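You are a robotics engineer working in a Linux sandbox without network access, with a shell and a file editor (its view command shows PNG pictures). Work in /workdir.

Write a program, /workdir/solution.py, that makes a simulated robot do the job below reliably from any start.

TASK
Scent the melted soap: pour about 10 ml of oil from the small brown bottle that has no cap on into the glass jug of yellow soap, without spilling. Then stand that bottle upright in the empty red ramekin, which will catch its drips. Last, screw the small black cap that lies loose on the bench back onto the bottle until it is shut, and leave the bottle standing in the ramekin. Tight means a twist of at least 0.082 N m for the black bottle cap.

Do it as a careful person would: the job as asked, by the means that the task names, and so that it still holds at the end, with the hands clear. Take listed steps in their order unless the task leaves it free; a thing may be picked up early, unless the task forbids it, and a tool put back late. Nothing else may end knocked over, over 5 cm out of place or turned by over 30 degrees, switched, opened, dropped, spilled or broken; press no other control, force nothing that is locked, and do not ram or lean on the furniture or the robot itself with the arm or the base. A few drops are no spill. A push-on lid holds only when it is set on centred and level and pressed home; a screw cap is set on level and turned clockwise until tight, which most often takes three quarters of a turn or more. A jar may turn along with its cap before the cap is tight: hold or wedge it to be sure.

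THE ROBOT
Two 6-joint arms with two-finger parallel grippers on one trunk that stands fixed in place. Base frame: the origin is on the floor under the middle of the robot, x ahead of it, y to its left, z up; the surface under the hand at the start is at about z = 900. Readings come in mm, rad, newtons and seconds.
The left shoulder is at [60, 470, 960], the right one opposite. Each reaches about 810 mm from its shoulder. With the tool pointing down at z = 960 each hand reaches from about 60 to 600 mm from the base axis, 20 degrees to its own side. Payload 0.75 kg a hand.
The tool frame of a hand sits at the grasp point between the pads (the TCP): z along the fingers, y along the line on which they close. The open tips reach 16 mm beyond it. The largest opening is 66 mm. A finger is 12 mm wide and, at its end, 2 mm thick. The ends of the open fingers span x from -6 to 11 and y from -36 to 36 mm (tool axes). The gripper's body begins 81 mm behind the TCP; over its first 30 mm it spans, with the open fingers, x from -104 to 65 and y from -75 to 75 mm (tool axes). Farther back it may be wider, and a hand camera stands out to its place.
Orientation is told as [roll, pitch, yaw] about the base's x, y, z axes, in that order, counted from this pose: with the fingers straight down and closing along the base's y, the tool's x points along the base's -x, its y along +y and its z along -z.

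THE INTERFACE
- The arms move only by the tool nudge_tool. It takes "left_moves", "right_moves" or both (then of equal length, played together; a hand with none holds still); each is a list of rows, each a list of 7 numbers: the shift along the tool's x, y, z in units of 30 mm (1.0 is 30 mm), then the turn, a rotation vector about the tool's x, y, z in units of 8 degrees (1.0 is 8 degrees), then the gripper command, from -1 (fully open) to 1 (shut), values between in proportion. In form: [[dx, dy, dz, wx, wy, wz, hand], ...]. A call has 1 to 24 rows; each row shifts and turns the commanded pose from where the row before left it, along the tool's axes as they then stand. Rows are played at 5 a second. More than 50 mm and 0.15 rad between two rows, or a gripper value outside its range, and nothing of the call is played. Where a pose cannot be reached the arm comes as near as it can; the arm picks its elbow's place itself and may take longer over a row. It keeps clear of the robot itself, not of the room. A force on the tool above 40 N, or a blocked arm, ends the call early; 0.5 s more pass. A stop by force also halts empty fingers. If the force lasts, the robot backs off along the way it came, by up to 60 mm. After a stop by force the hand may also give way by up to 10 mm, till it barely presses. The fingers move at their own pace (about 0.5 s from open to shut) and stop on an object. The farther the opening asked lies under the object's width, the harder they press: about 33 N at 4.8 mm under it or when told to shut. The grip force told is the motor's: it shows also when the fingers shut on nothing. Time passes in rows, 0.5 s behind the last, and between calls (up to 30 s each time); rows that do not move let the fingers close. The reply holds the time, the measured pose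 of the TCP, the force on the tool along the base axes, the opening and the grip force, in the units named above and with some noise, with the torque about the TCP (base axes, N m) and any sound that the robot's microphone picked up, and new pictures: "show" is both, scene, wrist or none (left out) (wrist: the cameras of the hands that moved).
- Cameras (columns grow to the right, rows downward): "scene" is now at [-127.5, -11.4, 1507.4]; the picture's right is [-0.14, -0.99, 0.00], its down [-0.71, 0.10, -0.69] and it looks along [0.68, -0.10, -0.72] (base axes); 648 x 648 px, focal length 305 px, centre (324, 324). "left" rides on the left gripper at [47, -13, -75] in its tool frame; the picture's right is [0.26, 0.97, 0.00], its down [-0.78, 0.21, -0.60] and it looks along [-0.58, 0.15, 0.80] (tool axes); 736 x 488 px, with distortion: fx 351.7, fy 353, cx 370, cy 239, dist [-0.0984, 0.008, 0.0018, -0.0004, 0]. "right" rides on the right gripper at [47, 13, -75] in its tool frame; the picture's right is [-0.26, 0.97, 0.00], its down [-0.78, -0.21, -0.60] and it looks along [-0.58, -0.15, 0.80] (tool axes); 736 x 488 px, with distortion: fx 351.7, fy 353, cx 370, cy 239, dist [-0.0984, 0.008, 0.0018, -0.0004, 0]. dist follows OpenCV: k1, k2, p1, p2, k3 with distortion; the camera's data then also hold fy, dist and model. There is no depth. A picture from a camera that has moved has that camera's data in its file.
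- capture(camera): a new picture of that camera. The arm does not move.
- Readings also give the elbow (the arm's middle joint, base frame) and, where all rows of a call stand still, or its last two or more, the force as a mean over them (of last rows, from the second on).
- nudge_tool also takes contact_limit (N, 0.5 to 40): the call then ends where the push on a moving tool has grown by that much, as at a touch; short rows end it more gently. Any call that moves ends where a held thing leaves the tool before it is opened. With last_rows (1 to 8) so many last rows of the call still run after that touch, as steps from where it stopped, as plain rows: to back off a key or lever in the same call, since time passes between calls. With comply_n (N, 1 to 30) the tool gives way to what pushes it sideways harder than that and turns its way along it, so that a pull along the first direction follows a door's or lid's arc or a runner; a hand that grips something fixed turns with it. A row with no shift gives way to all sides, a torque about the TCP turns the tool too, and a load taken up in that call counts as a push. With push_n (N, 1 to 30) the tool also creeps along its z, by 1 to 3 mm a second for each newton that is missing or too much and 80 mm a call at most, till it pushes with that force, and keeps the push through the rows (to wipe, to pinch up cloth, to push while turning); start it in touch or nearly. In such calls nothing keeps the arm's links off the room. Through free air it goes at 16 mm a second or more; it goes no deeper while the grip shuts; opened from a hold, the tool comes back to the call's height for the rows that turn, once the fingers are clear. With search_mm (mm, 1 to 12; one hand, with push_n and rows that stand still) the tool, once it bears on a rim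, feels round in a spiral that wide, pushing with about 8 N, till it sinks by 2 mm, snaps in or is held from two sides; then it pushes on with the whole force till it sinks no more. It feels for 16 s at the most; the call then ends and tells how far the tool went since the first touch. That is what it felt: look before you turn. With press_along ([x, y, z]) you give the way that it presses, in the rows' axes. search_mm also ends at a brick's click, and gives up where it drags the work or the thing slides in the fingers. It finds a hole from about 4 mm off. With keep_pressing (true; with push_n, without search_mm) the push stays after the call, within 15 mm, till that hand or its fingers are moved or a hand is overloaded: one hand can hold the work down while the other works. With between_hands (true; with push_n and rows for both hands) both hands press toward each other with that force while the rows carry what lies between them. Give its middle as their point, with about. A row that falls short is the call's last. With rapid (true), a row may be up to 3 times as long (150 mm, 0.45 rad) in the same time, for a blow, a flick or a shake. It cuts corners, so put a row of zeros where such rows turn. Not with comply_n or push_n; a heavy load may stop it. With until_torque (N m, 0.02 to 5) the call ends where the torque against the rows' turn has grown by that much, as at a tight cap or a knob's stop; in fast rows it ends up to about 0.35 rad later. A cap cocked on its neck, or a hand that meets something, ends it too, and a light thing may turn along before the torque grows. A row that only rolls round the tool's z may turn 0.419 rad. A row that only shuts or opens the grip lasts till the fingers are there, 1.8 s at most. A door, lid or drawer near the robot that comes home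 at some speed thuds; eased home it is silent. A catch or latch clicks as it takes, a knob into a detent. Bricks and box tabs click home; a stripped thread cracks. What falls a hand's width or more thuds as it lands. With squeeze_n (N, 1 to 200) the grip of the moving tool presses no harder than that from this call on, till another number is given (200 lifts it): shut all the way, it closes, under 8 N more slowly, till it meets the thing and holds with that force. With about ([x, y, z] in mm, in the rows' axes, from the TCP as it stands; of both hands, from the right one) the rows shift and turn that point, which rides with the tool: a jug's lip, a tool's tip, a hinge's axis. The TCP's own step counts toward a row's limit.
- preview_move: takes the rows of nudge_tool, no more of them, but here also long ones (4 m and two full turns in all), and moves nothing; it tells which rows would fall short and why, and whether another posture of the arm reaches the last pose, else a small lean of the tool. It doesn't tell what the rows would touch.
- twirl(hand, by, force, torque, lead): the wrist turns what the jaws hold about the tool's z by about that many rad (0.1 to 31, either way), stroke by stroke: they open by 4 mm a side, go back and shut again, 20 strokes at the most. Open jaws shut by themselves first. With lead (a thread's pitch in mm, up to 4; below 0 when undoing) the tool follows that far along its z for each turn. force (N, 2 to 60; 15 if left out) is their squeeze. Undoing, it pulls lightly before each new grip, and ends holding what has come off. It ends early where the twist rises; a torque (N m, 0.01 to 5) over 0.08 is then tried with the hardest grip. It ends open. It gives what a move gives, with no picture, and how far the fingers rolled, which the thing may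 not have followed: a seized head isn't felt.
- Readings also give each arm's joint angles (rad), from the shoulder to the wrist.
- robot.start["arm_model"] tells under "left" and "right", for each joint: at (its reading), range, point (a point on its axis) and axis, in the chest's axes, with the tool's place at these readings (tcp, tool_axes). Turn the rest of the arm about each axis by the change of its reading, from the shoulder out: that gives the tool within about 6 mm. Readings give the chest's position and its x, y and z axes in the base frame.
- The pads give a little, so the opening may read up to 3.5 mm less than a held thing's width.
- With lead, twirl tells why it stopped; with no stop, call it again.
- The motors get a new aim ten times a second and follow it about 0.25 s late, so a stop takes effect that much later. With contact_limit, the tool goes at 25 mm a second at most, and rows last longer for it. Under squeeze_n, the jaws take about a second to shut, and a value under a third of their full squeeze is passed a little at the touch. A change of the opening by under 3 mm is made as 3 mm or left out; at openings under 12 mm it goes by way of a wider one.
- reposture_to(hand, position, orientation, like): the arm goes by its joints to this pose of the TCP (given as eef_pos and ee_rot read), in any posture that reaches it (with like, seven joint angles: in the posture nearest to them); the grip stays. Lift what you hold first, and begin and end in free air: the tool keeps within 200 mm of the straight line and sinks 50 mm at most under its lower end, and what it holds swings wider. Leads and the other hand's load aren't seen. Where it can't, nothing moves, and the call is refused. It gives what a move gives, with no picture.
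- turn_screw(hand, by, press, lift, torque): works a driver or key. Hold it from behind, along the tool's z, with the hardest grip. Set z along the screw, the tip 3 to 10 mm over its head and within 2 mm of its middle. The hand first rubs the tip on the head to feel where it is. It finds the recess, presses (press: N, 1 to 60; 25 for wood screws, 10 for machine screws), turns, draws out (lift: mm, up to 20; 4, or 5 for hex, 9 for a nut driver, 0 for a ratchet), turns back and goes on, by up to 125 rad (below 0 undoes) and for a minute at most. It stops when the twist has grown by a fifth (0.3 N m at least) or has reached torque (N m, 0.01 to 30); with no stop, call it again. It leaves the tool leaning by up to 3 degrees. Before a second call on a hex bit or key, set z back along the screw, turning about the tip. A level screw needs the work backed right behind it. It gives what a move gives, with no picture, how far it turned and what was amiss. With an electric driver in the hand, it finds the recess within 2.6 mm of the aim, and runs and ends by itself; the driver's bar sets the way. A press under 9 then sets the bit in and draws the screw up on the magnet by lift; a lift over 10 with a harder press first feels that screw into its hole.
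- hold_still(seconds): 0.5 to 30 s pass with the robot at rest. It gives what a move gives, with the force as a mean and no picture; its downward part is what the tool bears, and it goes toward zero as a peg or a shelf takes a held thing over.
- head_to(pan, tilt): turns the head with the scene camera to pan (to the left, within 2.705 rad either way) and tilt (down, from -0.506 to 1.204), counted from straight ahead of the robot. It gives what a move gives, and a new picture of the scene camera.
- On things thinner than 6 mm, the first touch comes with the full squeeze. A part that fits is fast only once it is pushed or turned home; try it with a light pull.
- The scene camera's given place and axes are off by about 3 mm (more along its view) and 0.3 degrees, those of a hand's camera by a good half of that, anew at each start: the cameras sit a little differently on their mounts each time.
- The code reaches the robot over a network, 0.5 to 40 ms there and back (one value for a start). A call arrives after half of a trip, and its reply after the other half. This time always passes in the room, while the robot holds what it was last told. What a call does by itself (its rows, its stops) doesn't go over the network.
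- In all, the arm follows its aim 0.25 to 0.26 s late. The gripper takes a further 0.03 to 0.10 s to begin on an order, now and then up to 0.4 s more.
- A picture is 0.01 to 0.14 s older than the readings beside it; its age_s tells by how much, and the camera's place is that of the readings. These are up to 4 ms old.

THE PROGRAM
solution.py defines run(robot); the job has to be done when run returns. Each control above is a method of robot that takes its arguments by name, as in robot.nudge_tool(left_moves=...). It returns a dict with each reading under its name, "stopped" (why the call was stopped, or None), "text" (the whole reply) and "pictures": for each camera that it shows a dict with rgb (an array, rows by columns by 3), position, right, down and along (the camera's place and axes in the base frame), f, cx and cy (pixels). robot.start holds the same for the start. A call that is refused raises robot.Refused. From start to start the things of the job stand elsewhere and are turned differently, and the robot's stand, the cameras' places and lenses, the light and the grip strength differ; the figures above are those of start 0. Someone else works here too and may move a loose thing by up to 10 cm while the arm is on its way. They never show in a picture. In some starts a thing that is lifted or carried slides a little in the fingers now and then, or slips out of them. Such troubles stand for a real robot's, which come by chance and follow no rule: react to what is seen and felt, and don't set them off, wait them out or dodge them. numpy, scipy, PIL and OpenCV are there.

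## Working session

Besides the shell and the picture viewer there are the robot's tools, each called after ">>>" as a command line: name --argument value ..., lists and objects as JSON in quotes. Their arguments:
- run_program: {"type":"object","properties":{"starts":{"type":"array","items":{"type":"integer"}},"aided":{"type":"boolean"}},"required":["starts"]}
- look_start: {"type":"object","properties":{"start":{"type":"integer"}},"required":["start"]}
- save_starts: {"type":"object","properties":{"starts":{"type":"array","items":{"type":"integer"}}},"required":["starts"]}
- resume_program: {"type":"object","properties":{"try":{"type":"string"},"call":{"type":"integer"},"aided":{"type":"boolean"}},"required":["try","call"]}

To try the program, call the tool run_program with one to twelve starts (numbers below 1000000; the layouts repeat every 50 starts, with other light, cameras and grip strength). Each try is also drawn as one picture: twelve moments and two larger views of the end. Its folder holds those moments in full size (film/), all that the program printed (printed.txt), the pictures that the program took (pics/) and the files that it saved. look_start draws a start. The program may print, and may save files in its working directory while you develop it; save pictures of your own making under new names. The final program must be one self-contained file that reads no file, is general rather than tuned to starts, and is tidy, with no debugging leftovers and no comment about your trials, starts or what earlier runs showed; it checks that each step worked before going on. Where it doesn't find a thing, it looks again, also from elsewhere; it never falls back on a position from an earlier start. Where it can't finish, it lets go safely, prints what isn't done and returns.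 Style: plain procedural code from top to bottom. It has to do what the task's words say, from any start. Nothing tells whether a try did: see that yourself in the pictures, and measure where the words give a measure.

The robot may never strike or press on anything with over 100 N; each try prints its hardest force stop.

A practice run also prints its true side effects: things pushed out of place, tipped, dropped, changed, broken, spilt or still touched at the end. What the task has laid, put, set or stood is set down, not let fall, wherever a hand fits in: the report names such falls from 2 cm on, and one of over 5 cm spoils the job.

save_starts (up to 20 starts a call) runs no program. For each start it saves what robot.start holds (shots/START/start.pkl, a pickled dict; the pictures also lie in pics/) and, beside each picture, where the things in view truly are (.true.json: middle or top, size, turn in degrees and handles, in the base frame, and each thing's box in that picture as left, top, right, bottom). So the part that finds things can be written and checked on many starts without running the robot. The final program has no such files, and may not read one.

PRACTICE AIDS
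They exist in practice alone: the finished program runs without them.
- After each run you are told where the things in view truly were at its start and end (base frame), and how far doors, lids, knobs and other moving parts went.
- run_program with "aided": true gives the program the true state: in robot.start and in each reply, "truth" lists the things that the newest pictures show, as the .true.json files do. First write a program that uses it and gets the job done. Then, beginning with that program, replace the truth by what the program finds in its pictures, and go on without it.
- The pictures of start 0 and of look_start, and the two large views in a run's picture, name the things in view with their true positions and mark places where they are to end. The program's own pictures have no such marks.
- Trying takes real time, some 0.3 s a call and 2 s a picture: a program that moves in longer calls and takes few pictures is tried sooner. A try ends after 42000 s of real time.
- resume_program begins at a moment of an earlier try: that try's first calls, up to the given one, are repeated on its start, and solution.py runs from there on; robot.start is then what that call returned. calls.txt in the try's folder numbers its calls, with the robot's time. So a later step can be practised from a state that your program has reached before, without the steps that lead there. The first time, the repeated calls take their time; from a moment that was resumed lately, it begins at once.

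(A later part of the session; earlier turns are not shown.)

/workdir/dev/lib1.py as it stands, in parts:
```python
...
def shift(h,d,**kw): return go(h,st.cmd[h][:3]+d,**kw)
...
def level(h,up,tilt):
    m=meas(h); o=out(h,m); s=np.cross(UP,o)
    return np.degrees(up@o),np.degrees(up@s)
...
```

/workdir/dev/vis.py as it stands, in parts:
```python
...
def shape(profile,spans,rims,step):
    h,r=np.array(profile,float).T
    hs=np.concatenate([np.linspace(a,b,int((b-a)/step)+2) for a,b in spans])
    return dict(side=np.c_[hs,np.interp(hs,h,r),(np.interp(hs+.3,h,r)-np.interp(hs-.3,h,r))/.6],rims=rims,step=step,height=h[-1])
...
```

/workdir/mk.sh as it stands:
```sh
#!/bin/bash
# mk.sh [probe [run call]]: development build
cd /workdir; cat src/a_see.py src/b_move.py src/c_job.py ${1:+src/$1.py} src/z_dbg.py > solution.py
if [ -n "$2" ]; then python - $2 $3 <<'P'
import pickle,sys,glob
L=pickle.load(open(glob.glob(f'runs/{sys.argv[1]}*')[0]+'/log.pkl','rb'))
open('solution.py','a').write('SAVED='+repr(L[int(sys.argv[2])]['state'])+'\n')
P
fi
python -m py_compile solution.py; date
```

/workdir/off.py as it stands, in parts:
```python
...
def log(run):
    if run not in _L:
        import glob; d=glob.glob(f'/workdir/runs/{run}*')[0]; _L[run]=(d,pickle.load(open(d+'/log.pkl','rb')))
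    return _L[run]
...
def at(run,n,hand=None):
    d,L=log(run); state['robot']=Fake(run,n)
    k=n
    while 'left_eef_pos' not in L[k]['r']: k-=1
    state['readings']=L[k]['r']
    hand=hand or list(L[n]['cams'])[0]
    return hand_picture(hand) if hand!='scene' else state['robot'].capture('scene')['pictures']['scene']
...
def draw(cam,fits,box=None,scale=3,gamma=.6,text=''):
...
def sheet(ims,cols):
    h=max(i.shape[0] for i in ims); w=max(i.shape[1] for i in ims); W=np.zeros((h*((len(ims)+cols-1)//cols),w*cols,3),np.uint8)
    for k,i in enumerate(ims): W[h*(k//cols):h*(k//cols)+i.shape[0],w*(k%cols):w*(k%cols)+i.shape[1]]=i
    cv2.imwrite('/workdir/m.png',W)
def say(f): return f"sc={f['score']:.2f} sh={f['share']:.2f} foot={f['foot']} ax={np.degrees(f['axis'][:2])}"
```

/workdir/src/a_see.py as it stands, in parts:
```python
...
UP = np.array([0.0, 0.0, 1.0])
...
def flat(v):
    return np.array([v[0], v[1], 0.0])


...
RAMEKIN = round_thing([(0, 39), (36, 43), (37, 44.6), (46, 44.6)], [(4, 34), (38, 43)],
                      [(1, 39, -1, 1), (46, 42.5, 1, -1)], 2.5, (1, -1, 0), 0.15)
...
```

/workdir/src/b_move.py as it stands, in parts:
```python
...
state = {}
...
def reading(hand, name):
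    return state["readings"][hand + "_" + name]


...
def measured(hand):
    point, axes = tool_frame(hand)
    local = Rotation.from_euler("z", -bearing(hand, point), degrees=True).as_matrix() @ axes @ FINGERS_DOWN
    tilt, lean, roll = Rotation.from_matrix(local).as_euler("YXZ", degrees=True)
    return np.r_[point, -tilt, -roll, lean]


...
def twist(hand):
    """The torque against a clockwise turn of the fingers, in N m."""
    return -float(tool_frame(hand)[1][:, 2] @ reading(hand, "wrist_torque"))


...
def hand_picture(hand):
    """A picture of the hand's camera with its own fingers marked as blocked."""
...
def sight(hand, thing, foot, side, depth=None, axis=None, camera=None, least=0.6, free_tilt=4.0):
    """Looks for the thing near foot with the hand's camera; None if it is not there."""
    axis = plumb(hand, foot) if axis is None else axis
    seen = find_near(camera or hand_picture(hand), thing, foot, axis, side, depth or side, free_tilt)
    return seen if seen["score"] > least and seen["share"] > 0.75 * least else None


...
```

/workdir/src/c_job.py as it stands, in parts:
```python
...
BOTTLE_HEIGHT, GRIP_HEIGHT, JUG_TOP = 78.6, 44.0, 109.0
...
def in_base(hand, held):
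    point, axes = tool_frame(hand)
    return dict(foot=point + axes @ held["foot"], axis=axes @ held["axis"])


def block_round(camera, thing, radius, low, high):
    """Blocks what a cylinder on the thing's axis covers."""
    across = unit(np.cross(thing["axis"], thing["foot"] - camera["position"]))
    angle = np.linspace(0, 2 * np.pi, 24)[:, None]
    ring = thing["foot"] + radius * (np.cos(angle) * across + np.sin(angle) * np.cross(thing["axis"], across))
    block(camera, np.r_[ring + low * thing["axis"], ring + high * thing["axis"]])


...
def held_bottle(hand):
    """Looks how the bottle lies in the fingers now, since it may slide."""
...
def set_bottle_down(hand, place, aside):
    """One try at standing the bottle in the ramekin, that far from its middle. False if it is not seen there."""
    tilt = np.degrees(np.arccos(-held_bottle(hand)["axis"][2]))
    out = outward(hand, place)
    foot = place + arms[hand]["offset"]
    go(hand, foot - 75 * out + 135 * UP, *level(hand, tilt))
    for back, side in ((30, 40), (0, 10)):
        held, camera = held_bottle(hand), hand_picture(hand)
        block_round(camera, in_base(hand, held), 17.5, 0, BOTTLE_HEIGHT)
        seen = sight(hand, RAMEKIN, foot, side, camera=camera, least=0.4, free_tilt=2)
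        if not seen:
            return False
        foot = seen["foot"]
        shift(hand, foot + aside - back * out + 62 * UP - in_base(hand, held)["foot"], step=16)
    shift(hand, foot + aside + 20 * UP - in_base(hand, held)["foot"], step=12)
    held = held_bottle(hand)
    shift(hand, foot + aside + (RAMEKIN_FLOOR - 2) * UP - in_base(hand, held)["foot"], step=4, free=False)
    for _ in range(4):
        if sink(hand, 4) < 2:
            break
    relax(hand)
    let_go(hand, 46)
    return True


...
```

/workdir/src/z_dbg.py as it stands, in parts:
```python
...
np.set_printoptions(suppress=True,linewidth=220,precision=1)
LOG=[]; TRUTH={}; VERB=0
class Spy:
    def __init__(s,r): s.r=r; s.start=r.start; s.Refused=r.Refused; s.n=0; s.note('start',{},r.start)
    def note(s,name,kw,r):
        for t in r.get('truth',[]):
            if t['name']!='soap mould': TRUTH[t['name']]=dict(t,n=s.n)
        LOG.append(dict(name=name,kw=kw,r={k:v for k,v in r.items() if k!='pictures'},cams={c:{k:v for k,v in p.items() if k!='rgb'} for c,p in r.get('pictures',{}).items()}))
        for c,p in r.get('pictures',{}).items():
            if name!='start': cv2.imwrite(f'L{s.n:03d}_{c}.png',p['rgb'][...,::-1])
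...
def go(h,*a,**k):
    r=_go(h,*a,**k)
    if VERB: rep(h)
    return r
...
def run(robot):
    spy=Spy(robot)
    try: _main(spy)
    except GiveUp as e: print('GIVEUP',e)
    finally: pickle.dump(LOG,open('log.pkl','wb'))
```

View /workdir/m.png

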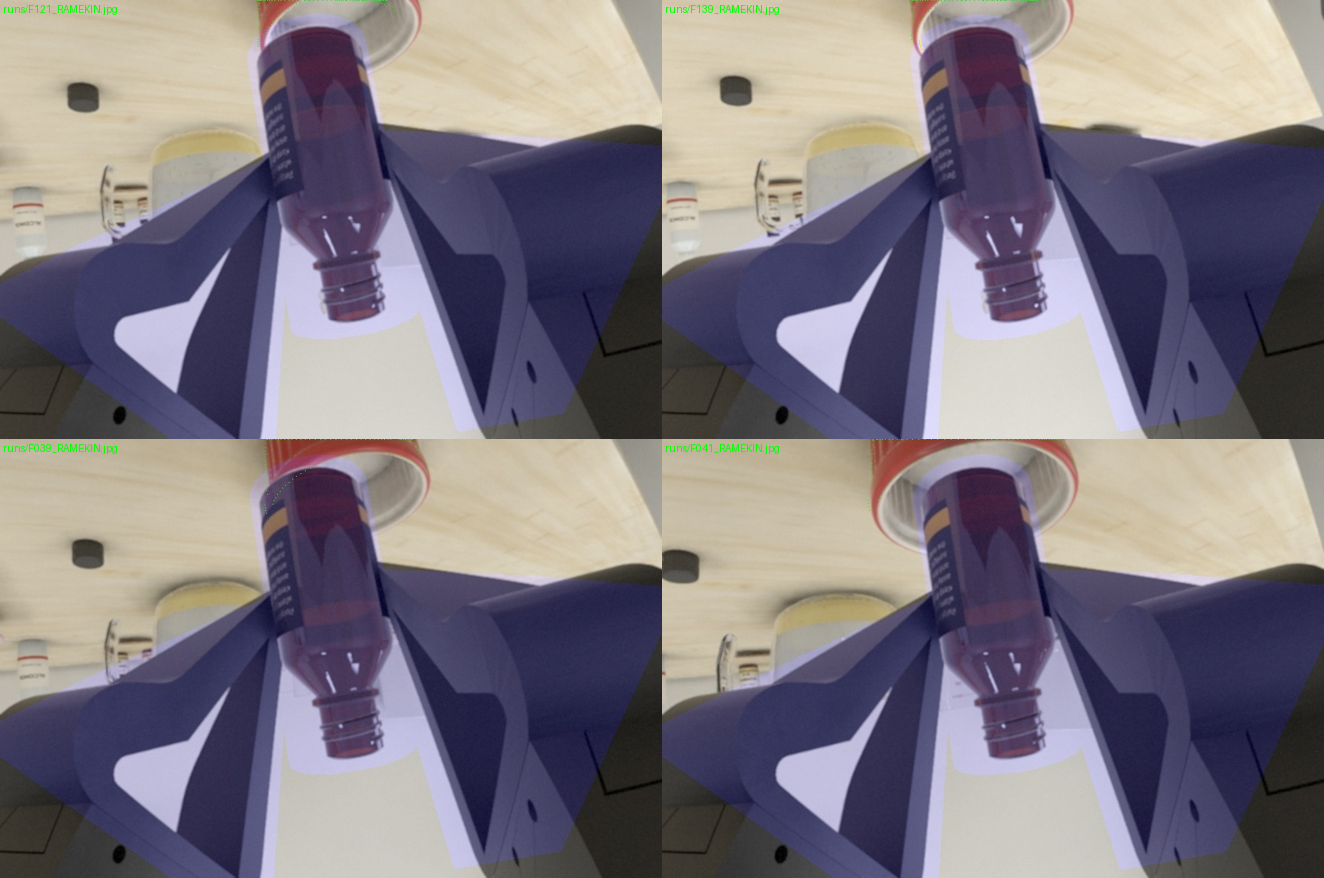

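```bash
cd /workdir && python - <<'E'
s=open('src/c_job.py').read()
a=s.index('    go(hand, foot - 75 * out + 135 * UP'); b=s.index('    shift(hand, foot + aside + 20 * UP')
s=s[:a]+'''    go(hand, foot - 38 * out + 125 * UP, *level(hand, 22))
    held, camera = held_bottle(hand), hand_picture(hand)
    block_round(camera, in_base(hand, held), 17.5, 0, BOTTLE_HEIGHT)
    seen = sight(hand, RAMEKIN, foot, 30, 24, camera=camera, least=0.5, free_tilt=1)
    if not seen:
        return False
    foot = seen["foot"] + 70 * flat(seen["axis"])
    go(hand, foot - 10 * out + 115 * UP, *level(hand, tilt), step=16)
    shift(hand, foot + aside + 56 * UP - in_base(hand, held)["foot"], step=12)
'''+s[b:]
open('src/c_job.py','w').write(s)
s=open('src/z_dbg.py').read()
s=s.replace("    finally: pickle","    finally: print('.'*600); pickle")
open('src/z_dbg.py','w').write(s)
E
sed -i "s/print('.'\*600); //" src/z_dbg.py
python - <<'E'
s=open('/workdir/src/z_dbg.py').read()
s=s.replace("LOG=[]; TRUTH={}; VERB=0\n","""LOG=[]; TRUTH={}; VERB=0
import builtins
_OUT=[]
def print(*a,end='\\n'):
    _OUT.append(' '.join(map(str,a))+end)
    if a and str(a[0]).startswith(('GIVEUP','Not done','Done','   poured','   firm','   closed','   !')): builtins.print(' '.join(map(str,a))[:200])
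""")
s=s.replace("    finally: pickle","    finally: open('out.txt','w').write(''.join(_OUT)); pickle")
open('/workdir/src/z_dbg.py','w').write(s)
E
./mk.sh
```

```text
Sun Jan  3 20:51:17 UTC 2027
```

>>> run_program --starts '[0,11,47,43]' --aided true

```text
start 0: the program ran to its end; ended at 520 s after 427 calls; force stops 3, the hardest at 40 N; side effects: ramekin was pushed out of place; picture: runs/028_start0/film.png
truly, at the start (base frame, mm): lemongrass oil bottle middle [419.0, -6.0, 939.0], turned 117.0 degrees; glass measuring jug middle [653.0, -74.0, 954.0], turned 109.0 degrees; ramekin middle [402.0, 101.0, 923.0], turned -22.0 degrees; microwave time dial middle [613.0, 615.0, 1046.0], turned to 0.0 degrees (shut 0.0, open 330.0); kitchen scale tare button middle [538.0, 320.0, 919.0], slid to -0.0 (shut 0.0, open 2.0); soap mould middle [605.0, -458.0, 914.0], turned -87.0 degrees; microwave start button middle [623.0, 594.0, 946.0], slid to -0.0 (shut 0.0, open 2.0); soap mould middle [599.0, -333.0, 914.0], turned -87.0 degrees; kitchen scale middle [621.0, 379.0, 909.0], turned -87.0 degrees; microwave stop button middle [621.0, 638.0, 946.0], slid to -0.0 (shut 0.0, open 2.0); black bottle cap middle [537.0, -190.0, 908.0], turned -87.0 degrees
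truly, at the end (base frame, mm): lemongrass oil bottle middle [345.0, -81.0, 947.0], turned 122.0 degrees; glass measuring jug middle [653.0, -74.0, 954.0], turned 109.0 degrees; ramekin middle [353.0, -67.0, 923.0], turned -32.0 degrees; black bottle cap middle [345.0, -81.0, 983.0], turned 122.0 degrees; microwave time dial middle [613.0, 615.0, 1046.0], turned to 0.0 degrees (shut 0.0, open 330.0); microwave start button middle [623.0, 594.0, 946.0], slid to -0.0 (shut 0.0, open 2.0); soap mould middle [599.0, -333.0, 914.0], turned -87.0 degrees; kitchen scale middle [621.0, 379.0, 909.0], turned -87.0 degrees; microwave stop button middle [621.0, 638.0, 946.0], slid to -0.0 (shut 0.0, open 2.0)
truly, parts that move: microwave time dial turns from 0 (shut) to 330 (open) degrees: 0 at the start, 0 to 0 on the way, 0 at the end; kitchen scale tare button slides from 0 (shut) to 2 (open) mm: -0 at the start, -0 to -0 on the way, -0 at the end; microwave start button slides from 0 (shut) to 2 (open) mm: -0 at the start, -0 to -0 on the way, -0 at the end; microwave stop button slides from 0 (shut) to 2 (open) mm: -0 at the start, -0 to -0 on the way, -0 at the end; spray button slides from 0 (shut) to 6 (open) mm: -0 at the start, -0 to -0 on the way, -0 at the end
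   poured 80.50928341985248 89.52652054594314
   !191 ["left hand out of reach, approached as far as the arm can: row 4 (row 4: the arm can't take that pose from this posture; short by 18.0 mm and 0.052 rad)"]
   firm 336.0 0.142 0.054
   firm 351.0 0.111 0.057
   firm 387.0 0.423 0.058
   !345 ['stopped in row 4 (right hand): the force on the tool passed its limit at 40 N (the readings are from after the stop) (hand on the other arm); the commanded pose is now the measured one']
   !347 ['stopped in row 3 (right hand): the force on the tool passed its limit at 40 N (the readings are from after the stop) (hand on the other arm); the commanded pose is now the measured one']
   closed (array([ 1.6, -3.5, -7.6]), array([ 0.5, -0.7,  0.6]))
   !352 ['stopped in row 4 (left hand): the force on the tool passed its limit at 40 N (the readings are from after the stop) (hand on the other arm); the commanded pose is now the measured one']
   !371 ['the right wrist leant on something, up to 5 N']
   !382 ['the right wrist leant on something, up to 13 N']
   !389 ['the right wrist leant on something, up to 6 N']
   !407 ['the right wrist leant on something, up to 6 N']
   !418 ['the right wrist leant on something, up to 10 N']
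   !425 ['the right wrist leant on something, up to 6 N']
GIVEUP the ramekin could not be slid

start 11: the program ran to its end; ended at 327 s after 318 calls; force stops 0; side effects: lemongrass oil is still touched; lemongrass oil/cap is still touched; picture: runs/028_start11/film.png
truly, at the start (base frame, mm): lemongrass oil bottle middle [477.0, -271.0, 939.0], turned -158.0 degrees; glass measuring jug middle [730.0, -302.0, 954.0], turned 112.0 degrees; ramekin middle [431.0, -142.0, 923.0], turned 162.0 degrees; microwave time dial middle [656.0, 384.0, 1046.0], turned to 0.0 degrees (shut 0.0, open 330.0); microwave door middle [659.0, 615.0, 1041.0], turned to 0.0 degrees (shut 0.0, open 100.0); microwave stop button middle [663.0, 407.0, 946.0], slid to -0.0 (shut 0.0, open 2.0); microwave start button middle [667.0, 363.0, 946.0], slid to -0.0 (shut 0.0, open 2.0)
truly, at the end (base frame, mm): lemongrass oil bottle middle [423.0, -141.0, 950.0], turned -131.0 degrees; glass measuring jug middle [730.0, -302.0, 954.0], turned 112.0 degrees; ramekin middle [430.0, -143.0, 923.0], turned 161.0 degrees; black bottle cap middle [429.0, -150.0, 983.0], turned 78.0 degrees; teaspoon middle [731.0, -7.0, 907.0], turned 10.0 degrees; kitchen scale middle [676.0, 148.0, 909.0], turned -85.0 degrees; small dish middle [803.0, -112.0, 916.0], turned -85.0 degrees
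truly, parts that move: microwave time dial turns from 0 (shut) to 330 (open) degrees: 0 at the start, 0 to 0 on the way, 0 at the end; microwave door turns from 0 (shut) to 100 (open) degrees: 0 at the start, 0 to 0 on the way, 0 at the end; microwave stop button slides from 0 (shut) to 2 (open) mm: -0 at the start, -0 to -0 on the way, -0 at the end; microwave start button slides from 0 (shut) to 2 (open) mm: -0 at the start, -0 to -0 on the way, -0 at the end; kitchen scale tare button slides from 0 (shut) to 2 (open) mm: -0 at the start, -0 to -0 on the way, -0 at the end; spray button slides from 0 (shut) to 6 (open) mm: -0 at the start, -0 to -0 on the way, -0 at the end
   poured 81.24539548503975 90.62675824353433
   firm 486.0 0.188 0.068
   !292 ['stopped in row 3 (right hand): the held thing left the tool; the commanded pose is now the measured one']
   !308 ['stopped in row 3 (right hand): the held thing left the tool; the commanded pose is now the measured one']
GIVEUP the fingers lost the cap on the neck

start 47: the program ran to its end; ended at 240 s after 232 calls; force stops 0; side effects: ramekin was pushed out of place; lemongrass oil is still touched; lemongrass oil/cap is still touched; picture: runs/028_start47/film.png
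truly, at the start (base frame, mm): lemongrass oil bottle middle [463.0, 123.0, 939.0], turned 134.0 degrees; glass measuring jug middle [658.0, 142.0, 954.0], turned 103.0 degrees; ramekin middle [407.0, 286.0, 923.0], turned 141.0 degrees; soap mould middle [570.0, -235.0, 914.0], turned -93.0 degrees; black bottle cap middle [531.0, 38.0, 908.0], turned -93.0 degrees; label card middle [525.0, -763.0, 911.0], turned -90.0 degrees
truly, at the end (base frame, mm): lemongrass oil bottle middle [350.0, -89.0, 948.0], turned 119.0 degrees; glass measuring jug middle [658.0, 142.0, 954.0], turned 103.0 degrees; ramekin middle [363.0, -86.0, 923.0], turned 101.0 degrees; black bottle cap middle [350.0, -88.0, 1052.0], turned 158.0 degrees; soap mould middle [578.0, -110.0, 914.0], turned -93.0 degrees; soap mould middle [570.0, -235.0, 914.0], turned -93.0 degrees; soap mould middle [678.0, -116.0, 914.0], turned -93.0 degrees; soap mould middle [670.0, -240.0, 914.0], turned -93.0 degrees; stirring spoon middle [690.0, 159.0, 965.0], turned 165.0 degrees
truly, parts that move: spray button slides from 0 (shut) to 6 (open) mm: -0 at the start, -0 to -0 on the way, -0 at the end; kitchen scale tare button slides from 0 (shut) to 2 (open) mm: -0 at the start, -0 to -0 on the way, -0 at the end; on key of the thermometer slides from 0 (shut) to 2 (open) mm: -0 at the start, -0 to -0 on the way, -0 at the end
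   poured 81.17091463124142 90.75522114017566
GIVEUP the cap could not be set on the neck

start 43: the program ran to its end; ended at 241 s after 246 calls; force stops 0; side effects: lemongrass oil/cap tipped; ramekin was pushed out of place; lemongrass oil is still touched; picture: runs/028_start43/film.png
truly, at the start (base frame, mm): lemongrass oil bottle middle [365.0, -149.0, 939.0], turned 128.0 degrees; glass measuring jug middle [667.0, -273.0, 954.0], turned 101.0 degrees; ramekin middle [606.0, -67.0, 923.0], turned 67.0 degrees; black bottle cap middle [537.0, -373.0, 908.0], turned -95.0 degrees; microwave time dial middle [724.0, 415.0, 1046.0], turned to 0.0 degrees (shut 0.0, open 330.0)
truly, at the end (base frame, mm): lemongrass oil bottle middle [354.0, -97.0, 948.0], turned 117.0 degrees; glass measuring jug middle [668.0, -273.0, 954.0], turned 100.0 degrees; ramekin middle [370.0, -81.0, 923.0], turned 96.0 degrees; black bottle cap middle [325.0, -44.0, 911.0], turned 46.0 degrees; kitchen scale tare button middle [609.0, 133.0, 919.0], slid to -0.0 (shut 0.0, open 2.0); stirring spoon middle [683.0, -252.0, 958.0], turned 162.0 degrees; teaspoon middle [724.0, 16.0, 907.0], turned 0.0 degrees; small dish middle [776.0, -101.0, 916.0], turned -95.0 degrees; kitchen scale middle [699.0, 180.0, 909.0], turned -95.0 degrees
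truly, parts that move: microwave time dial turns from 0 (shut) to 330 (open) degrees: 0 at the start, 0 to 0 on the way, 0 at the end; kitchen scale tare button slides from 0 (shut) to 2 (open) mm: -0 at the start, -0 to -0 on the way, -0 at the end; spray button slides from 0 (shut) to 6 (open) mm: -0 at the start, -0 to -0 on the way, -0 at the end
   poured 82.66554734305728 92.35123132862621
GIVEUP the fingers lost the cap on the neck
```

```bash
cd /workdir && grep -v stir runs/028_start0/out.txt | sed -n '24,200p' | cut -c1-190 | sed 's/oil bottle/bot/; s/bottle cap/cap/; s/  */ /g' | head -75
```

```text
 fit#95 RAMEKIN sc=0.90 sh=0.75 foot=[395.5 103.9 907.2] d=[ 3.6 -1.4 -1.7] ax=[ 0.1 -0.3]
 fit#97 RAMEKIN sc=0.63 sh=0.54 foot=[394.6 102.8 906.4] d=[-0.9 -1. -0.9] ax=[-0.4 -0.4]
 scene#108 RAMEKIN 0.88 [365.3 -76.1]
 TRUE bot@109 [ 387. -223. 1088.] y101 t1 z1048 ramekin@109 [364. -72. 923.] y-48 t0 z900 cap@109 [ 537. -190. 908.] y-87 t0 z900
KEPT at 109
 scene#111 RAMEKIN 0.88 [365.5 -76.4]
 fit#112 BOTTLE sc=0.76 sh=0.99 foot=[ 384.6 -233.8 1045.7] d=[0.1 0. 0.5] ax=[ 3.9 -1.2]
 fit#114 BOTTLE sc=0.73 sh=0.95 foot=[ 332.8 -134.8 985.2] d=[ 0. 0. -0.4] ax=[21.6 16.3]
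 fit#115 RAMEKIN sc=0.54 sh=0.46 foot=[348.7 -81.5 906. ] d=[-24.2 11.6 8.5] ax=[ 3.2 -0.9]
 fit#119 BOTTLE sc=0.63 sh=0.68 foot=[350. -85.3 926. ] d=[ 0. 0. -0.] ax=[ 2.3 -1.9]
 TRUE bot@128 [331. -65. 947.] y126 t0 z908 ramekin@128 [351. -69. 923.] y-50 t0 z900 cap@128 [ 537. -190. 908.] y-87 t0 z900
KEPT at 128
 scene#129 CAP 1.00 [ 540.2 -192.9]
 scene#130 JUG 0.89 [649.4 -57.1]
 scene#131 CAP 1.00 [ 540.2 -193. ]
 fit#135 CAP sc=0.99 sh=1.00 foot=[ 531. -195.9 896.4] d=[-16.5 13.9 -1.1] ax=[ 3.5 -2.8]
 fit#137 CAP sc=0.99 sh=1.00 foot=[ 533.7 -199. 895.6] d=[ 2.6 -3.1 -0.8] ax=[ 3.9 -2.7]
 fit#139 CAP sc=0.87 sh=1.00 foot=[ 534.9 -200.1 896. ] d=[ 1.3 -1.1 0.4] ax=[ 4.9 -2.7]
 fit#141 CAP sc=0.92 sh=1.00 foot=[ 535.3 -200.7 896.4] d=[ 0.4 -0.6 0.4] ax=[ 5.2 -3.1]
 fit#144 CAP sc=0.77 sh=0.98 foot=[ 536.2 -200. 904.5] d=[0.1 1.6 0.2] ax=[ 5. -3.1]
 scene#154 CAP 1.00 [ 468.8 -251.1]
 scene#155 RAMEKIN 0.92 [353.3 -73.9]
 TRUE bot@156 [331. -65. 947.] y126 t0 z908 ramekin@156 [351. -69. 923.] y-50 t0 z900 cap@156 [ 466. -249. 908.] y-89 t0 z900
KEPT at 156
 scene#157 RAMEKIN 0.92 [353.2 -70.5]
 scene#158 CAP 1.00 [ 468.8 -251. ]
 scene#159 CAP 1.00 [ 468.7 -251.1]
 fit#163 CAP sc=0.94 sh=0.93 foot=[ 453.9 -243.7 903.5] d=[-10.8 15.3 7.1] ax=[ 5.1 -4.6]
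 fit#165 CAP sc=0.91 sh=1.00 foot=[ 456. -246.7 901.6] d=[ 2. -3. -1.9] ax=[ 5. -4.8]
 fit#167 CAP sc=0.90 sh=0.93 foot=[ 458.1 -248.1 902.1] d=[ 2.1 -1.4 0.5] ax=[ 5. -5.1]
 fit#169 CAP sc=0.76 sh=0.86 foot=[ 459.2 -248.9 902.1] d=[ 1.1 -0.9 0. ] ax=[ 5.1 -5.4]
 fit#172 CAP sc=0.73 sh=0.98 foot=[ 457.8 -247.7 910.7] d=[-0.8 1.8 1.2] ax=[ 5.2 -5.3]
 scene#175 RAMEKIN 0.92 [353.3 -73.9]
 fit#179 BOTTLE_TOP sc=1.00 sh=0.89 foot=[328.3 -68.2 910.9] d=[-15.6 -0.5 -3.5] ax=[0. 0.7]
 fit#181 BOTTLE_TOP sc=1.00 sh=0.85 foot=[322.8 -68.3 910.8] d=[-5.5 -0.1 -0.1] ax=[1.3 1.3]
 fit#183 BOTTLE_TOP sc=0.93 sh=0.87 foot=[324.9 -66.7 910.4] d=[ 2.1 1.6 -0.4] ax=[0.1 2.8]
 fit#185 BOTTLE_TOP sc=1.00 sh=0.91 foot=[325.1 -66.3 909.3] d=[ 0.2 0.4 -1.1] ax=[-0.7 3.2]
 !191 ["left hand out of reach, approached as far as the arm can: row 4 (row 4: the arm can't take that pose from this posture; short by 18.0 mm and 0.052 rad)"]
 scene#192 RAMEKIN 0.90 [361.5 -73.1]
 fit#196 BOTTLE_TOP sc=0.99 sh=0.93 foot=[337.9 -75.7 910.8] d=[-14.1 -8.7 -3.6] ax=[0. 2.2]
 fit#198 BOTTLE_TOP sc=0.96 sh=0.90 foot=[332.7 -75.5 911. ] d=[-5.2 0.2 0.2] ax=[1. 2.3]
 fit#200 BOTTLE_TOP sc=0.98 sh=0.91 foot=[336.3 -74.2 910.1] d=[ 3.5 1.3 -0.9] ax=[-1. 3.6]
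 fit#202 BOTTLE_TOP sc=0.91 sh=0.79 foot=[334.8 -71.2 908.1] d=[-1.5 3. -2. ] ax=[-1.2 2.6]
 scene#210 RAMEKIN 0.89 [367.5 -68.1]
 fit#214 BOTTLE_TOP sc=1.00 sh=0.89 foot=[342.4 -74.5 910.8] d=[-15.6 -12.5 -3.6] ax=[-1.1 3.4]
 fit#216 BOTTLE_TOP sc=0.98 sh=0.89 foot=[335. -76.8 910.9] d=[-7.5 -2.3 0.1] ax=[0.3 3.2]
 fit#218 BOTTLE_TOP sc=1.00 sh=0.95 foot=[340.7 -76.5 910.6] d=[ 5.7 0.2 -0.3] ax=[-2. 4.4]
 fit#221 BOTTLE_TOP sc=0.90 sh=0.75 foot=[339.1 -72.8 908.2] d=[-1.6 3.7 -2.4] ax=[-2.3 3.2]
 scene#229 RAMEKIN 0.93 [366.5 -62. ]
 fit#233 BOTTLE_TOP sc=1.00 sh=0.64 foot=[346.2 -75.9 912.1] d=[-10.8 -20. -2.3] ax=[-1.3 3.7]
 fit#235 BOTTLE_TOP sc=0.94 sh=0.92 foot=[339.5 -74. 910.6] d=[-6.7 1.8 -1.5] ax=[-0.4 3.6]
 fit#237 BOTTLE_TOP sc=0.94 sh=0.89 foot=[340.3 -74.4 910.4] d=[ 0.8 -0.4 -0.2] ax=[-1. 4.1]
 fit#241 BOTTLE_TOP sc=0.89 sh=0.71 foot=[339.1 -70.9 908.3] d=[-1.2 3.5 -2.1] ax=[-1.2 2.7]
 fit#243 BOTTLE_TOP sc=0.99 sh=0.84 foot=[331.9 -69.3 907.2] d=[-6.1 1.2 -2.1] ax=[-0. 3.2]
 TRUE bot@244 [342. -71. 949.] y118 t1 z909 ramekin@244 [356. -66. 923.] y-32 t0 z900 cap@244 [ 309. -478. 1137.] y-119 t19 z1125
KEPT at 244
 fit#248 BOTTLE_FROM_ABOVE sc=0.79 sh=0.75 foot=[324.8 -73. 914.4] d=[-32.7 -11.6 4.1] ax=[ 6.3 -2.2]
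 fit#250 BOTTLE_FROM_ABOVE sc=0.85 sh=0.78 foot=[324.4 -71.6 912.5] d=[-0.4 1.4 -1.9] ax=[ 6.4 -1.9]
 fit#252 CAP_FROM_BELOW sc=0.69 sh=0.68 foot=[333. -67.6 999.7] d=[ 1.2 -2.8 4.1] ax=[-0.3 3.1]
 fit#257 CAP_FROM_BELOW sc=0.70 sh=0.68 foot=[331.8 -65. 995.8] d=[ 0. -0.2 -3.9] ax=[-0.3 3. ]
 sunk 0 0.0
 fit#260 CAP_FROM_BELOW sc=0.67 sh=0.72 foot=[332.7 -63.6 988.8] d=[0.7 1.1 3.4] ax=[-0.1 3.2]
 sunk 1 -7.9
 TRUE bot@267 [341. -71. 948.] y118 t3 z908 ramekin@267 [356. -66. 923.] y-32 t0 z900 cap@267 [342. -72. 988.] y-179 t4 z979
KEPT at 267
 regrip 45.0 [ 0.2 0.3 -4.4] [0.04, 0.03, 0.01]
 regrip 135.0 [-1.1 -1.2 -7.7] [0.03, 0.07, 0.04, 0.05, 0.05, 0.08]
 regrip 231.0 [ -0.4 0.3 -10.5] [0.04, 0.02, 0.1, 0.07, 0.05, 0.08]
 regrip 321.0 [ -1.3 1.4 -15.5] [0.07, 0.07, 0.06, 0.04, 0.06, 0.08]
 firm 336.0 0.142 0.054
 firm 351.0 0.111 0.057
 firm 387.0 0.423 0.058
 !345 ['stopped in row 4 (right hand): the force on the tool passed its limit at 40 N (the readings are from after the stop) (hand on the other arm); the commanded pose is now the measured
 !347 ['stopped in row 3 (right hand): the force on the tool passed its limit at 40 N (the readings are from after the stop) (hand on the other arm); the commanded pose is now the measured
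 fit#348 CAP_FROM_BELOW sc=0.63 sh=0.88 foot=[ 324. -72. 1026.3] d=[ 1.6 -3.5 4.4] ax=[ 1.4 10.3]
```

View /workdir/runs/028_start11/film.png

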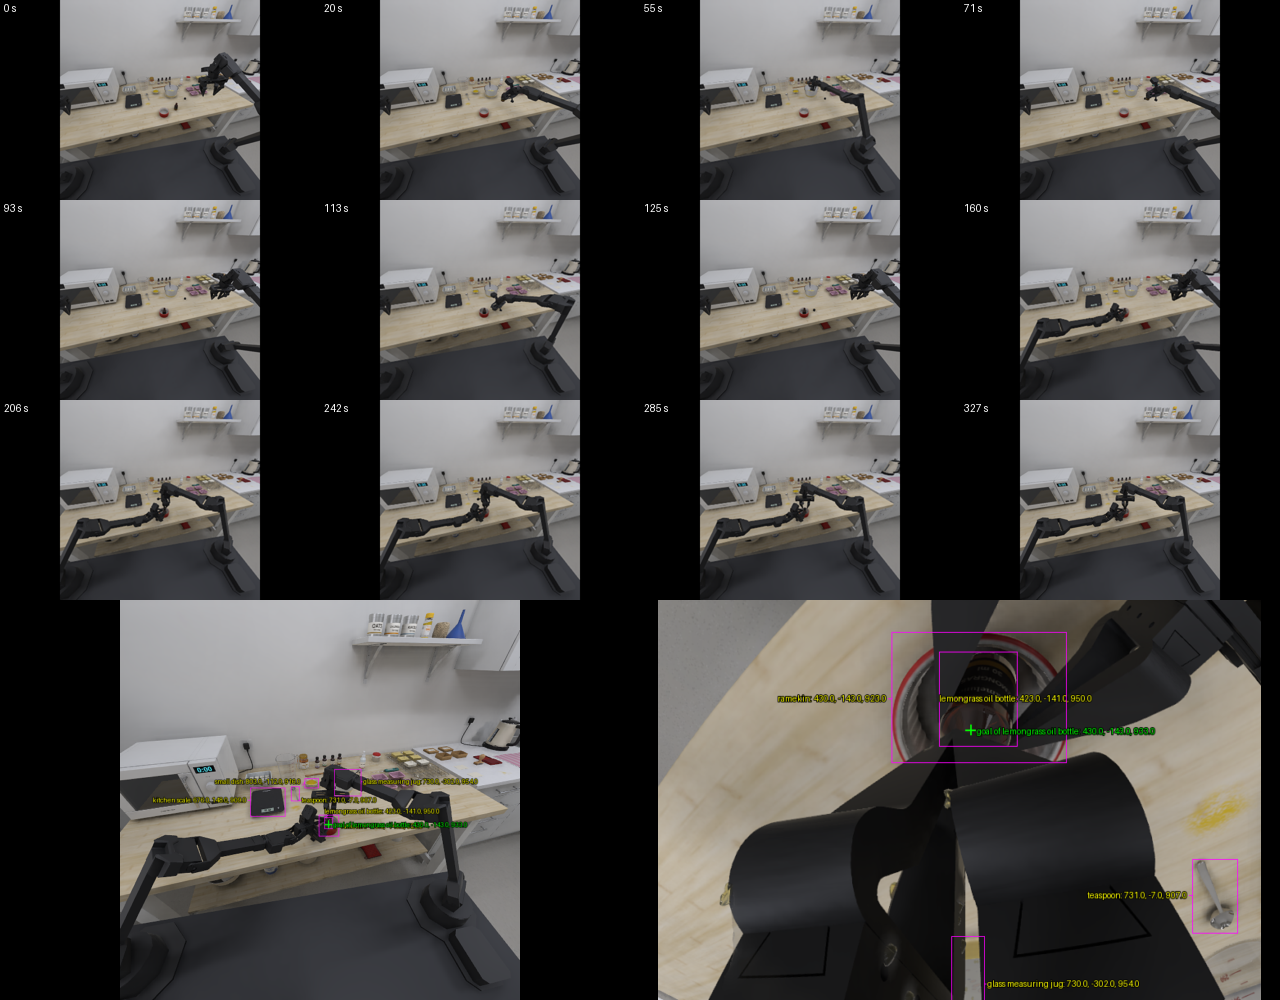

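```bash
cd /workdir && cat > lg.py <<'E'
# lg.py run from to [hands]
from off import *
d,L=log(sys.argv[1]); a,b=int(sys.argv[2]),int(sys.argv[3]); hs=sys.argv[4] if len(sys.argv)>4 else 'r'; every=sys.argv[5] if len(sys.argv)>5 else ''
for n in range(a,min(b+1,len(L))):
    e=L[n]; r=e['r']; o=f'{n} '
    if e['name']=='nudge_tool':
        k=[k for k in e['kw'] if 'moves' in k][0]; rows=np.array(e['kw'][k]); o+=k[0]+' '
        if every and abs(rows[:,5].sum()*8-15)<1: continue
    else: o+=e['name'][:3]+' '
    if 'left_eef_pos' in r and e['name']!='capture':
        state['readings']=r
        for h in ('left','right'):
            if h[0] in hs: m=measured(h); o+=f"{h[0]}:{' '.join('%.1f'%x for x in m)} g{reading(h,'finger_gap'):.0f} tw{twist(h):.2f} Fz{reading(h,'force')[2]:.0f} | "
    if e['name']=='capture':
      for t in r.get('truth',[]):
        for key in('oil bottle','ramekin','bottle cap'):
            if key in t['name'] and t['centre'][0]<800: o+=f"{key[-3:]} {t['centre'][0]:.0f},{t['centre'][1]:.0f},{t['foot_top_z'][0]:.0f} y{t['yaw']:.0f} t{t['tilt']}; "
    for f in e.get('fits',[]): o+=f[0][:10]+' '+say(f[4])
    print(o)
E
cat > o.sh <<'E'
#!/bin/bash
# o.sh run_start [grep]
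grep -v stir /workdir/runs/$1/out.txt | grep -E "${2:-.}" | cut -c1-190 | sed 's/oil bottle/bot/; s/bottle cap/cap/; s/  */ /g'
E
chmod +x o.sh; for s in 11 43 47; do echo == $s; ./o.sh 028_start$s 'RAMEKIN sc|TRUE|sunk|regrip|FROM|KEPT' | tail -32; done
```

```text
== 11
 TRUE bot@19 [ 423. -300. 1087.] y-158 t0 z1047 ramekin@19 [ 431. -142. 923.] y162 t0 z900 cap@19 [ 620. -425. 908.] y-85 t0 z900
KEPT at 19
 TRUE bot@80 [ 730. -255. 1063.] y148 t90 z1040 ramekin@80 [ 431. -142. 923.] y162 t0 z900 cap@80 [1052. -240. 974.] y-87 t0 z966
 TRUE bot@85 [ 445. -352. 1079.] y-166 t0 z1039 ramekin@85 [ 431. -142. 923.] y162 t0 z900 cap@85 [ 620. -425. 908.] y-85 t0 z900
KEPT at 85
 TRUE bot@87 [ 444. -352. 1078.] y-166 t1 z1038 ramekin@87 [ 431. -142. 923.] y162 t0 z900 cap@87 [ 620. -425. 908.] y-85 t0 z900
KEPT at 87
 fit#93 RAMEKIN sc=0.59 sh=0.46 foot=[ 427.4 -138.8 908.9] d=[-5.5 4.5 5. ] ax=[0. 0.1]
 TRUE bot@106 [ 420. -143. 947.] y-140 t0 z908 ramekin@106 [ 431. -142. 923.] y162 t0 z900 cap@106 [ 620. -425. 908.] y-85 t0 z900
KEPT at 106
 TRUE bot@137 [ 420. -143. 947.] y-140 t0 z908 ramekin@137 [ 431. -142. 923.] y162 t0 z900 cap@137 [ 463. -250. 908.] y-57 t0 z900
KEPT at 137
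 TRUE bot@172 [ 417. -145. 948.] y-141 t1 z908 ramekin@172 [ 430. -143. 923.] y161 t0 z900 cap@172 [ 305. -472. 1135.] y-87 t14 z1124
KEPT at 172
 fit#176 BOTTLE_FROM_ABOVE sc=0.80 sh=0.72 foot=[ 416.3 -137.5 906.4] d=[-12.8 1.8 -0.8] ax=[ 0.5 -1.6]
 fit#178 BOTTLE_FROM_ABOVE sc=0.74 sh=0.55 foot=[ 416.4 -138. 905.2] d=[ 0.1 -0.4 -1.2] ax=[ 0.5 -1.6]
 fit#180 CAP_FROM_BELOW sc=0.64 sh=0.58 foot=[ 417.7 -144.7 986.8] d=[ 3.4 -2.7 0.1] ax=[-3.7 -0.6]
 fit#185 CAP_FROM_BELOW sc=0.64 sh=0.59 foot=[ 414. -141.6 985.8] d=[-0.3 0.4 -0.9] ax=[-3.7 -0.6]
 sunk 0 0.0
 fit#187 CAP_FROM_BELOW sc=0.61 sh=0.57 foot=[ 413.9 -142. 984.6] d=[-0.4 -0. 8. ] ax=[-3.6 -0.6]
 sunk 1 -3.9
 fit#192 CAP_FROM_BELOW sc=0.65 sh=0.88 foot=[ 419.2 -150.8 978.9] d=[ 4.9 -8.9 2.3] ax=[-3.5 -0.6]
 sunk 2 -6.0
 TRUE bot@198 [ 417. -145. 948.] y-141 t1 z908 ramekin@198 [ 430. -143. 923.] y161 t0 z900 cap@198 [ 418. -146. 996.] y-143 t2 z987
KEPT at 198
 regrip 45.0 [ 0.4 0.6 -0.4] [0.05, 0.04, 0.09]
 regrip 135.0 [ 0.3 0.7 -0.3] [0.06, 0.05, 0.1, 0.06, 0.07, 0.08]
 regrip 225.0 [-0.8 0.9 -1.1] [0.06, 0.07, 0.1, 0.07, 0.1, 0.07]
 regrip 315.0 [ 1.5 1.3 -1.1] [0.08, 0.05, 0.04, 0.05, 0.07, 0.06]
 regrip 405.0 [ 0. 1.1 -2.5] [0.08, 0.06, 0.07, 0.1, 0.07, 0.08]
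 regrip 492.0 [ 0.1 0.5 -2.9] [0.06, 0.08, 0.04, 0.15, 0.19, 0.19]
 regrip 588.0 [ 2.2 -1.4 -3.2] [0.16, 0.06, 0.0, -0.01, 0.08, 0.02]
== 43
KEPT at 92
 TRUE bot@94 [ 433. -321. 1084.] y102 t0 z1045 ramekin@94 [606. -67. 923.] y67 t0 z900 cap@94 [ 537. -373. 908.] y-95 t0 z900
KEPT at 94
 fit#100 RAMEKIN sc=0.77 sh=0.67 foot=[592.4 -75.1 922.3] d=[-13. -5.8 21.6] ax=[ 1.2 -0.2]
 TRUE bot@116 [592. -71. 947.] y118 t0 z908 ramekin@116 [604. -66. 923.] y66 t0 z900 cap@116 [ 537. -373. 908.] y-95 t0 z900
KEPT at 116
 fit#127 RAMEKIN sc=0.98 sh=0.77 foot=[592.2 -72.6 907.8] d=[-11.2 -4.1 7.1] ax=[ 1.2 -0. ]
 fit#130 RAMEKIN sc=0.96 sh=0.71 foot=[597.9 -71.6 905. ] d=[ 5.7 1. -2.7] ax=[1.2 0.4]
 fit#132 RAMEKIN sc=0.88 sh=0.81 foot=[603.1 -68. 902.6] d=[ 5.2 3.6 -2.5] ax=[0.4 0.3]
 TRUE bot@145 [357. -97. 947.] y125 t0 z908 ramekin@145 [374. -91. 923.] y82 t0 z900 cap@145 [ 537. -373. 908.] y-95 t0 z900
KEPT at 145
 TRUE bot@182 [355. -97. 948.] y117 t4 z907 ramekin@182 [371. -81. 923.] y96 t0 z900 cap@182 [ 308. -470. 1128.] y-106 t15 z1117
KEPT at 182
 fit#186 BOTTLE_FROM_ABOVE sc=0.76 sh=0.72 foot=[ 354.9 -100.8 910. ] d=[-18.5 -14.6 -1.6] ax=[1. 0.3]
 fit#188 BOTTLE_FROM_ABOVE sc=0.71 sh=0.63 foot=[ 355.6 -101.4 906.5] d=[ 0.7 -0.6 -3.5] ax=[1. 0.3]
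 fit#190 CAP_FROM_BELOW sc=0.50 sh=0.62 foot=[ 356.7 -100.9 988.7] d=[ 5.8 -5.7 -0.7] ax=[-2.5 -0.2]
 fit#194 BOTTLE_FROM_ABOVE sc=0.71 sh=0.70 foot=[ 354.9 -100.8 909.8] d=[-18.5 -14.6 -1.8] ax=[1. 0.3]
 fit#196 BOTTLE_FROM_ABOVE sc=0.71 sh=0.64 foot=[ 355.4 -101.1 906.7] d=[ 0.5 -0.3 -3.2] ax=[1. 0.3]
 fit#198 CAP_FROM_BELOW sc=0.52 sh=0.65 foot=[ 357.8 -101.2 987.6] d=[ 6.9 -6. -1.8] ax=[-2.6 -0.2]
 fit#202 BOTTLE_FROM_ABOVE sc=0.73 sh=0.71 foot=[ 355. -100.9 910. ] d=[-18.4 -14.6 -1.6] ax=[1. 0.3]
 fit#204 BOTTLE_FROM_ABOVE sc=0.77 sh=0.62 foot=[ 355.6 -100.9 907.5] d=[ 0.6 -0.1 -2.5] ax=[1. 0.3]
 fit#206 CAP_FROM_BELOW sc=0.51 sh=0.60 foot=[356.3 -99.9 991.6] d=[ 5.4 -4.7 2.1] ax=[-2.3 -0.1]
 fit#210 BOTTLE_FROM_ABOVE sc=0.70 sh=0.60 foot=[ 354.9 -100. 912.1] d=[-18.5 -13.8 0.5] ax=[1. 0.3]
 fit#212 BOTTLE_FROM_ABOVE sc=0.70 sh=0.67 foot=[ 355.4 -101.3 907.3] d=[ 0.5 -1.2 -4.7] ax=[1. 0.3]
 fit#214 CAP_FROM_BELOW sc=0.56 sh=0.69 foot=[357.6 -99.9 989.3] d=[ 6.7 -4.7 -0.1] ax=[-2.2 -0. ]
 fit#219 CAP_FROM_BELOW sc=0.61 sh=0.66 foot=[352.4 -95.8 989.5] d=[ 1.6 -0.6 0.2] ax=[-2.5 -0.2]
 fit#222 CAP_FROM_BELOW sc=0.61 sh=0.64 foot=[353.5 -98. 992.6] d=[ 2.6 -2.8 3.1] ax=[-2.4 -0.2]
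 sunk 0 0.0
 fit#228 CAP_FROM_BELOW sc=0.63 sh=0.68 foot=[350. -89.2 972.4] d=[-0.9 6. -7.1] ax=[-2.7 -0.3]
 sunk 1 -5.0
 TRUE bot@234 [355. -97. 948.] y117 t3 z908 ramekin@234 [371. -81. 923.] y96 t0 z900 cap@234 [340. -83. 995.] y-164 t0 z987
KEPT at 234
== 47
 TRUE bot@19 [ 419. 165. 1090.] y135 t0 z1050 ramekin@19 [407. 286. 923.] y141 t0 z900 cap@19 [531. 38. 908.] y-93 t0 z900
KEPT at 19
 TRUE bot@80 [ 652. 131. 1069.] y-164 t92 z1046 ramekin@80 [407. 286. 923.] y141 t0 z900 cap@80 [979. 38. 974.] y-79 t0 z966
 TRUE bot@85 [ 413. 274. 1087.] y147 t0 z1047 ramekin@85 [407. 286. 923.] y141 t0 z900 cap@85 [531. 38. 908.] y-93 t0 z900
KEPT at 85
 TRUE bot@87 [ 413. 274. 1087.] y147 t0 z1047 ramekin@87 [407. 286. 923.] y141 t0 z900 cap@87 [531. 38. 908.] y-93 t0 z900
KEPT at 87
 fit#93 RAMEKIN sc=0.59 sh=0.45 foot=[410.4 282.7 889.5] d=[ 0.9 -12.2 -8.2] ax=[1.3 0.1]
 TRUE bot@106 [392. 273. 947.] y150 t0 z908 ramekin@106 [403. 281. 923.] y143 t0 z900 cap@104 [531. 38. 908.] y-93 t0 z900
KEPT at 106
 fit#142 RAMEKIN sc=0.90 sh=0.75 foot=[391.9 288.7 904.3] d=[-15.8 1.1 6.6] ax=[2. 0.2]
 fit#145 RAMEKIN sc=0.88 sh=0.69 foot=[403.4 286.3 899.3] d=[11.5 -2.4 -5. ] ax=[ 1.3 -0.3]
 fit#147 RAMEKIN sc=0.76 sh=0.65 foot=[405.2 286.3 900.5] d=[1.8 0. 1.2] ax=[ 1.1 -0.4]
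 TRUE bot@161 [350. -89. 947.] y119 t0 z908 ramekin@161 [363. -86. 923.] y101 t0 z900 cap@161 [ 456. -258. 908.] y-112 t0 z900
KEPT at 161
 TRUE bot@194 [350. -89. 948.] y119 t0 z908 ramekin@194 [363. -86. 923.] y101 t0 z900 cap@194 [ 303. -475. 1135.] y-141 t16 z1123
KEPT at 194
 fit#198 BOTTLE_FROM_ABOVE sc=0.80 sh=0.75 foot=[344.3 -84.3 909.7] d=[-15.8 -2.3 0. ] ax=[ 2.8 -1.8]
 fit#200 BOTTLE_FROM_ABOVE sc=0.75 sh=0.67 foot=[344.6 -86.6 906.3] d=[ 0.3 -2.2 -3.4] ax=[ 2.8 -1.8]
 fit#202 CAP_FROM_BELOW sc=0.53 sh=0.32 foot=[357.3 -78.9 986.2] d=[ 1. -0.2 -2.7] ax=[0.7 0.5]
 fit#206 BOTTLE_FROM_ABOVE sc=0.77 sh=0.73 foot=[344.3 -84.8 909.2] d=[-15.8 -2.7 -0.5] ax=[ 2.8 -1.8]
 fit#208 BOTTLE_FROM_ABOVE sc=0.70 sh=0.67 foot=[344.4 -86.6 905.9] d=[ 0.2 -1.9 -3.3] ax=[ 2.8 -1.8]
 fit#210 CAP_FROM_BELOW sc=0.51 sh=0.31 foot=[350.6 -74. 981.7] d=[-5.6 4.7 -7.2] ax=[0.7 0.6]
 fit#214 BOTTLE_FROM_ABOVE sc=0.78 sh=0.72 foot=[344. -84.6 909.2] d=[-16.1 -2.6 -0.5] ax=[ 2.8 -1.8]
 fit#216 BOTTLE_FROM_ABOVE sc=0.71 sh=0.64 foot=[344.3 -86.4 906.1] d=[ 0.4 -1.8 -3.2] ax=[ 2.8 -1.8]
 fit#218 CAP_FROM_BELOW sc=0.56 sh=0.64 foot=[358.9 -82.9 985.2] d=[ 2.9 -4.2 -3.7] ax=[0.6 0.7]
 fit#223 CAP_FROM_BELOW sc=0.58 sh=0.34 foot=[349. -71.5 981.1] d=[-7. 7.3 -4.1] ax=[0.7 0.6]
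 fit#227 BOTTLE_FROM_ABOVE sc=0.78 sh=0.69 foot=[344. -84.9 908.9] d=[-16.1 -2.8 -0.8] ax=[ 2.8 -1.8]
 fit#229 BOTTLE_FROM_ABOVE sc=0.69 sh=0.70 foot=[344.3 -86.5 906. ] d=[ 0.3 -1.6 -2.9] ax=[ 2.8 -1.8]
 fit#231 CAP_FROM_BELOW sc=0.52 sh=0.62 foot=[359. -83.5 986.7] d=[ 3. -4.6 -2.1] ax=[0.7 0.7]
```

```bash
cd /workdir && cat > v.py <<'E'
# v.py cols scale w h gamma run:n ...   crops round the fit of call n
from off import *
cols,scale,w,h,g=int(sys.argv[1]),float(sys.argv[2]),int(sys.argv[3]),int(sys.argv[4]),float(sys.argv[5]); ims=[]
for a in sys.argv[6:]:
    run,ns=a.split(':')
    for n in map(int,ns.split(',')):
        d,L=log(run); cam=at(run,n); fits=[(globals()[f[0]],f[4]) for f in L[n].get('fits',[])]
        ims.append(draw(cam,fits,(w,h) if w else (0,0,cam['rgb'].shape[1],cam['rgb'].shape[0]),scale,g,f'{run}:{n}'))
sheet(ims,cols)
E
python v.py 4 1.6 105 105 .6 028_start11:180,187,192 028_start43:190,222,228 028_start47:202,218,223 028_start0:252,257,260
```

```text
(no output)
```

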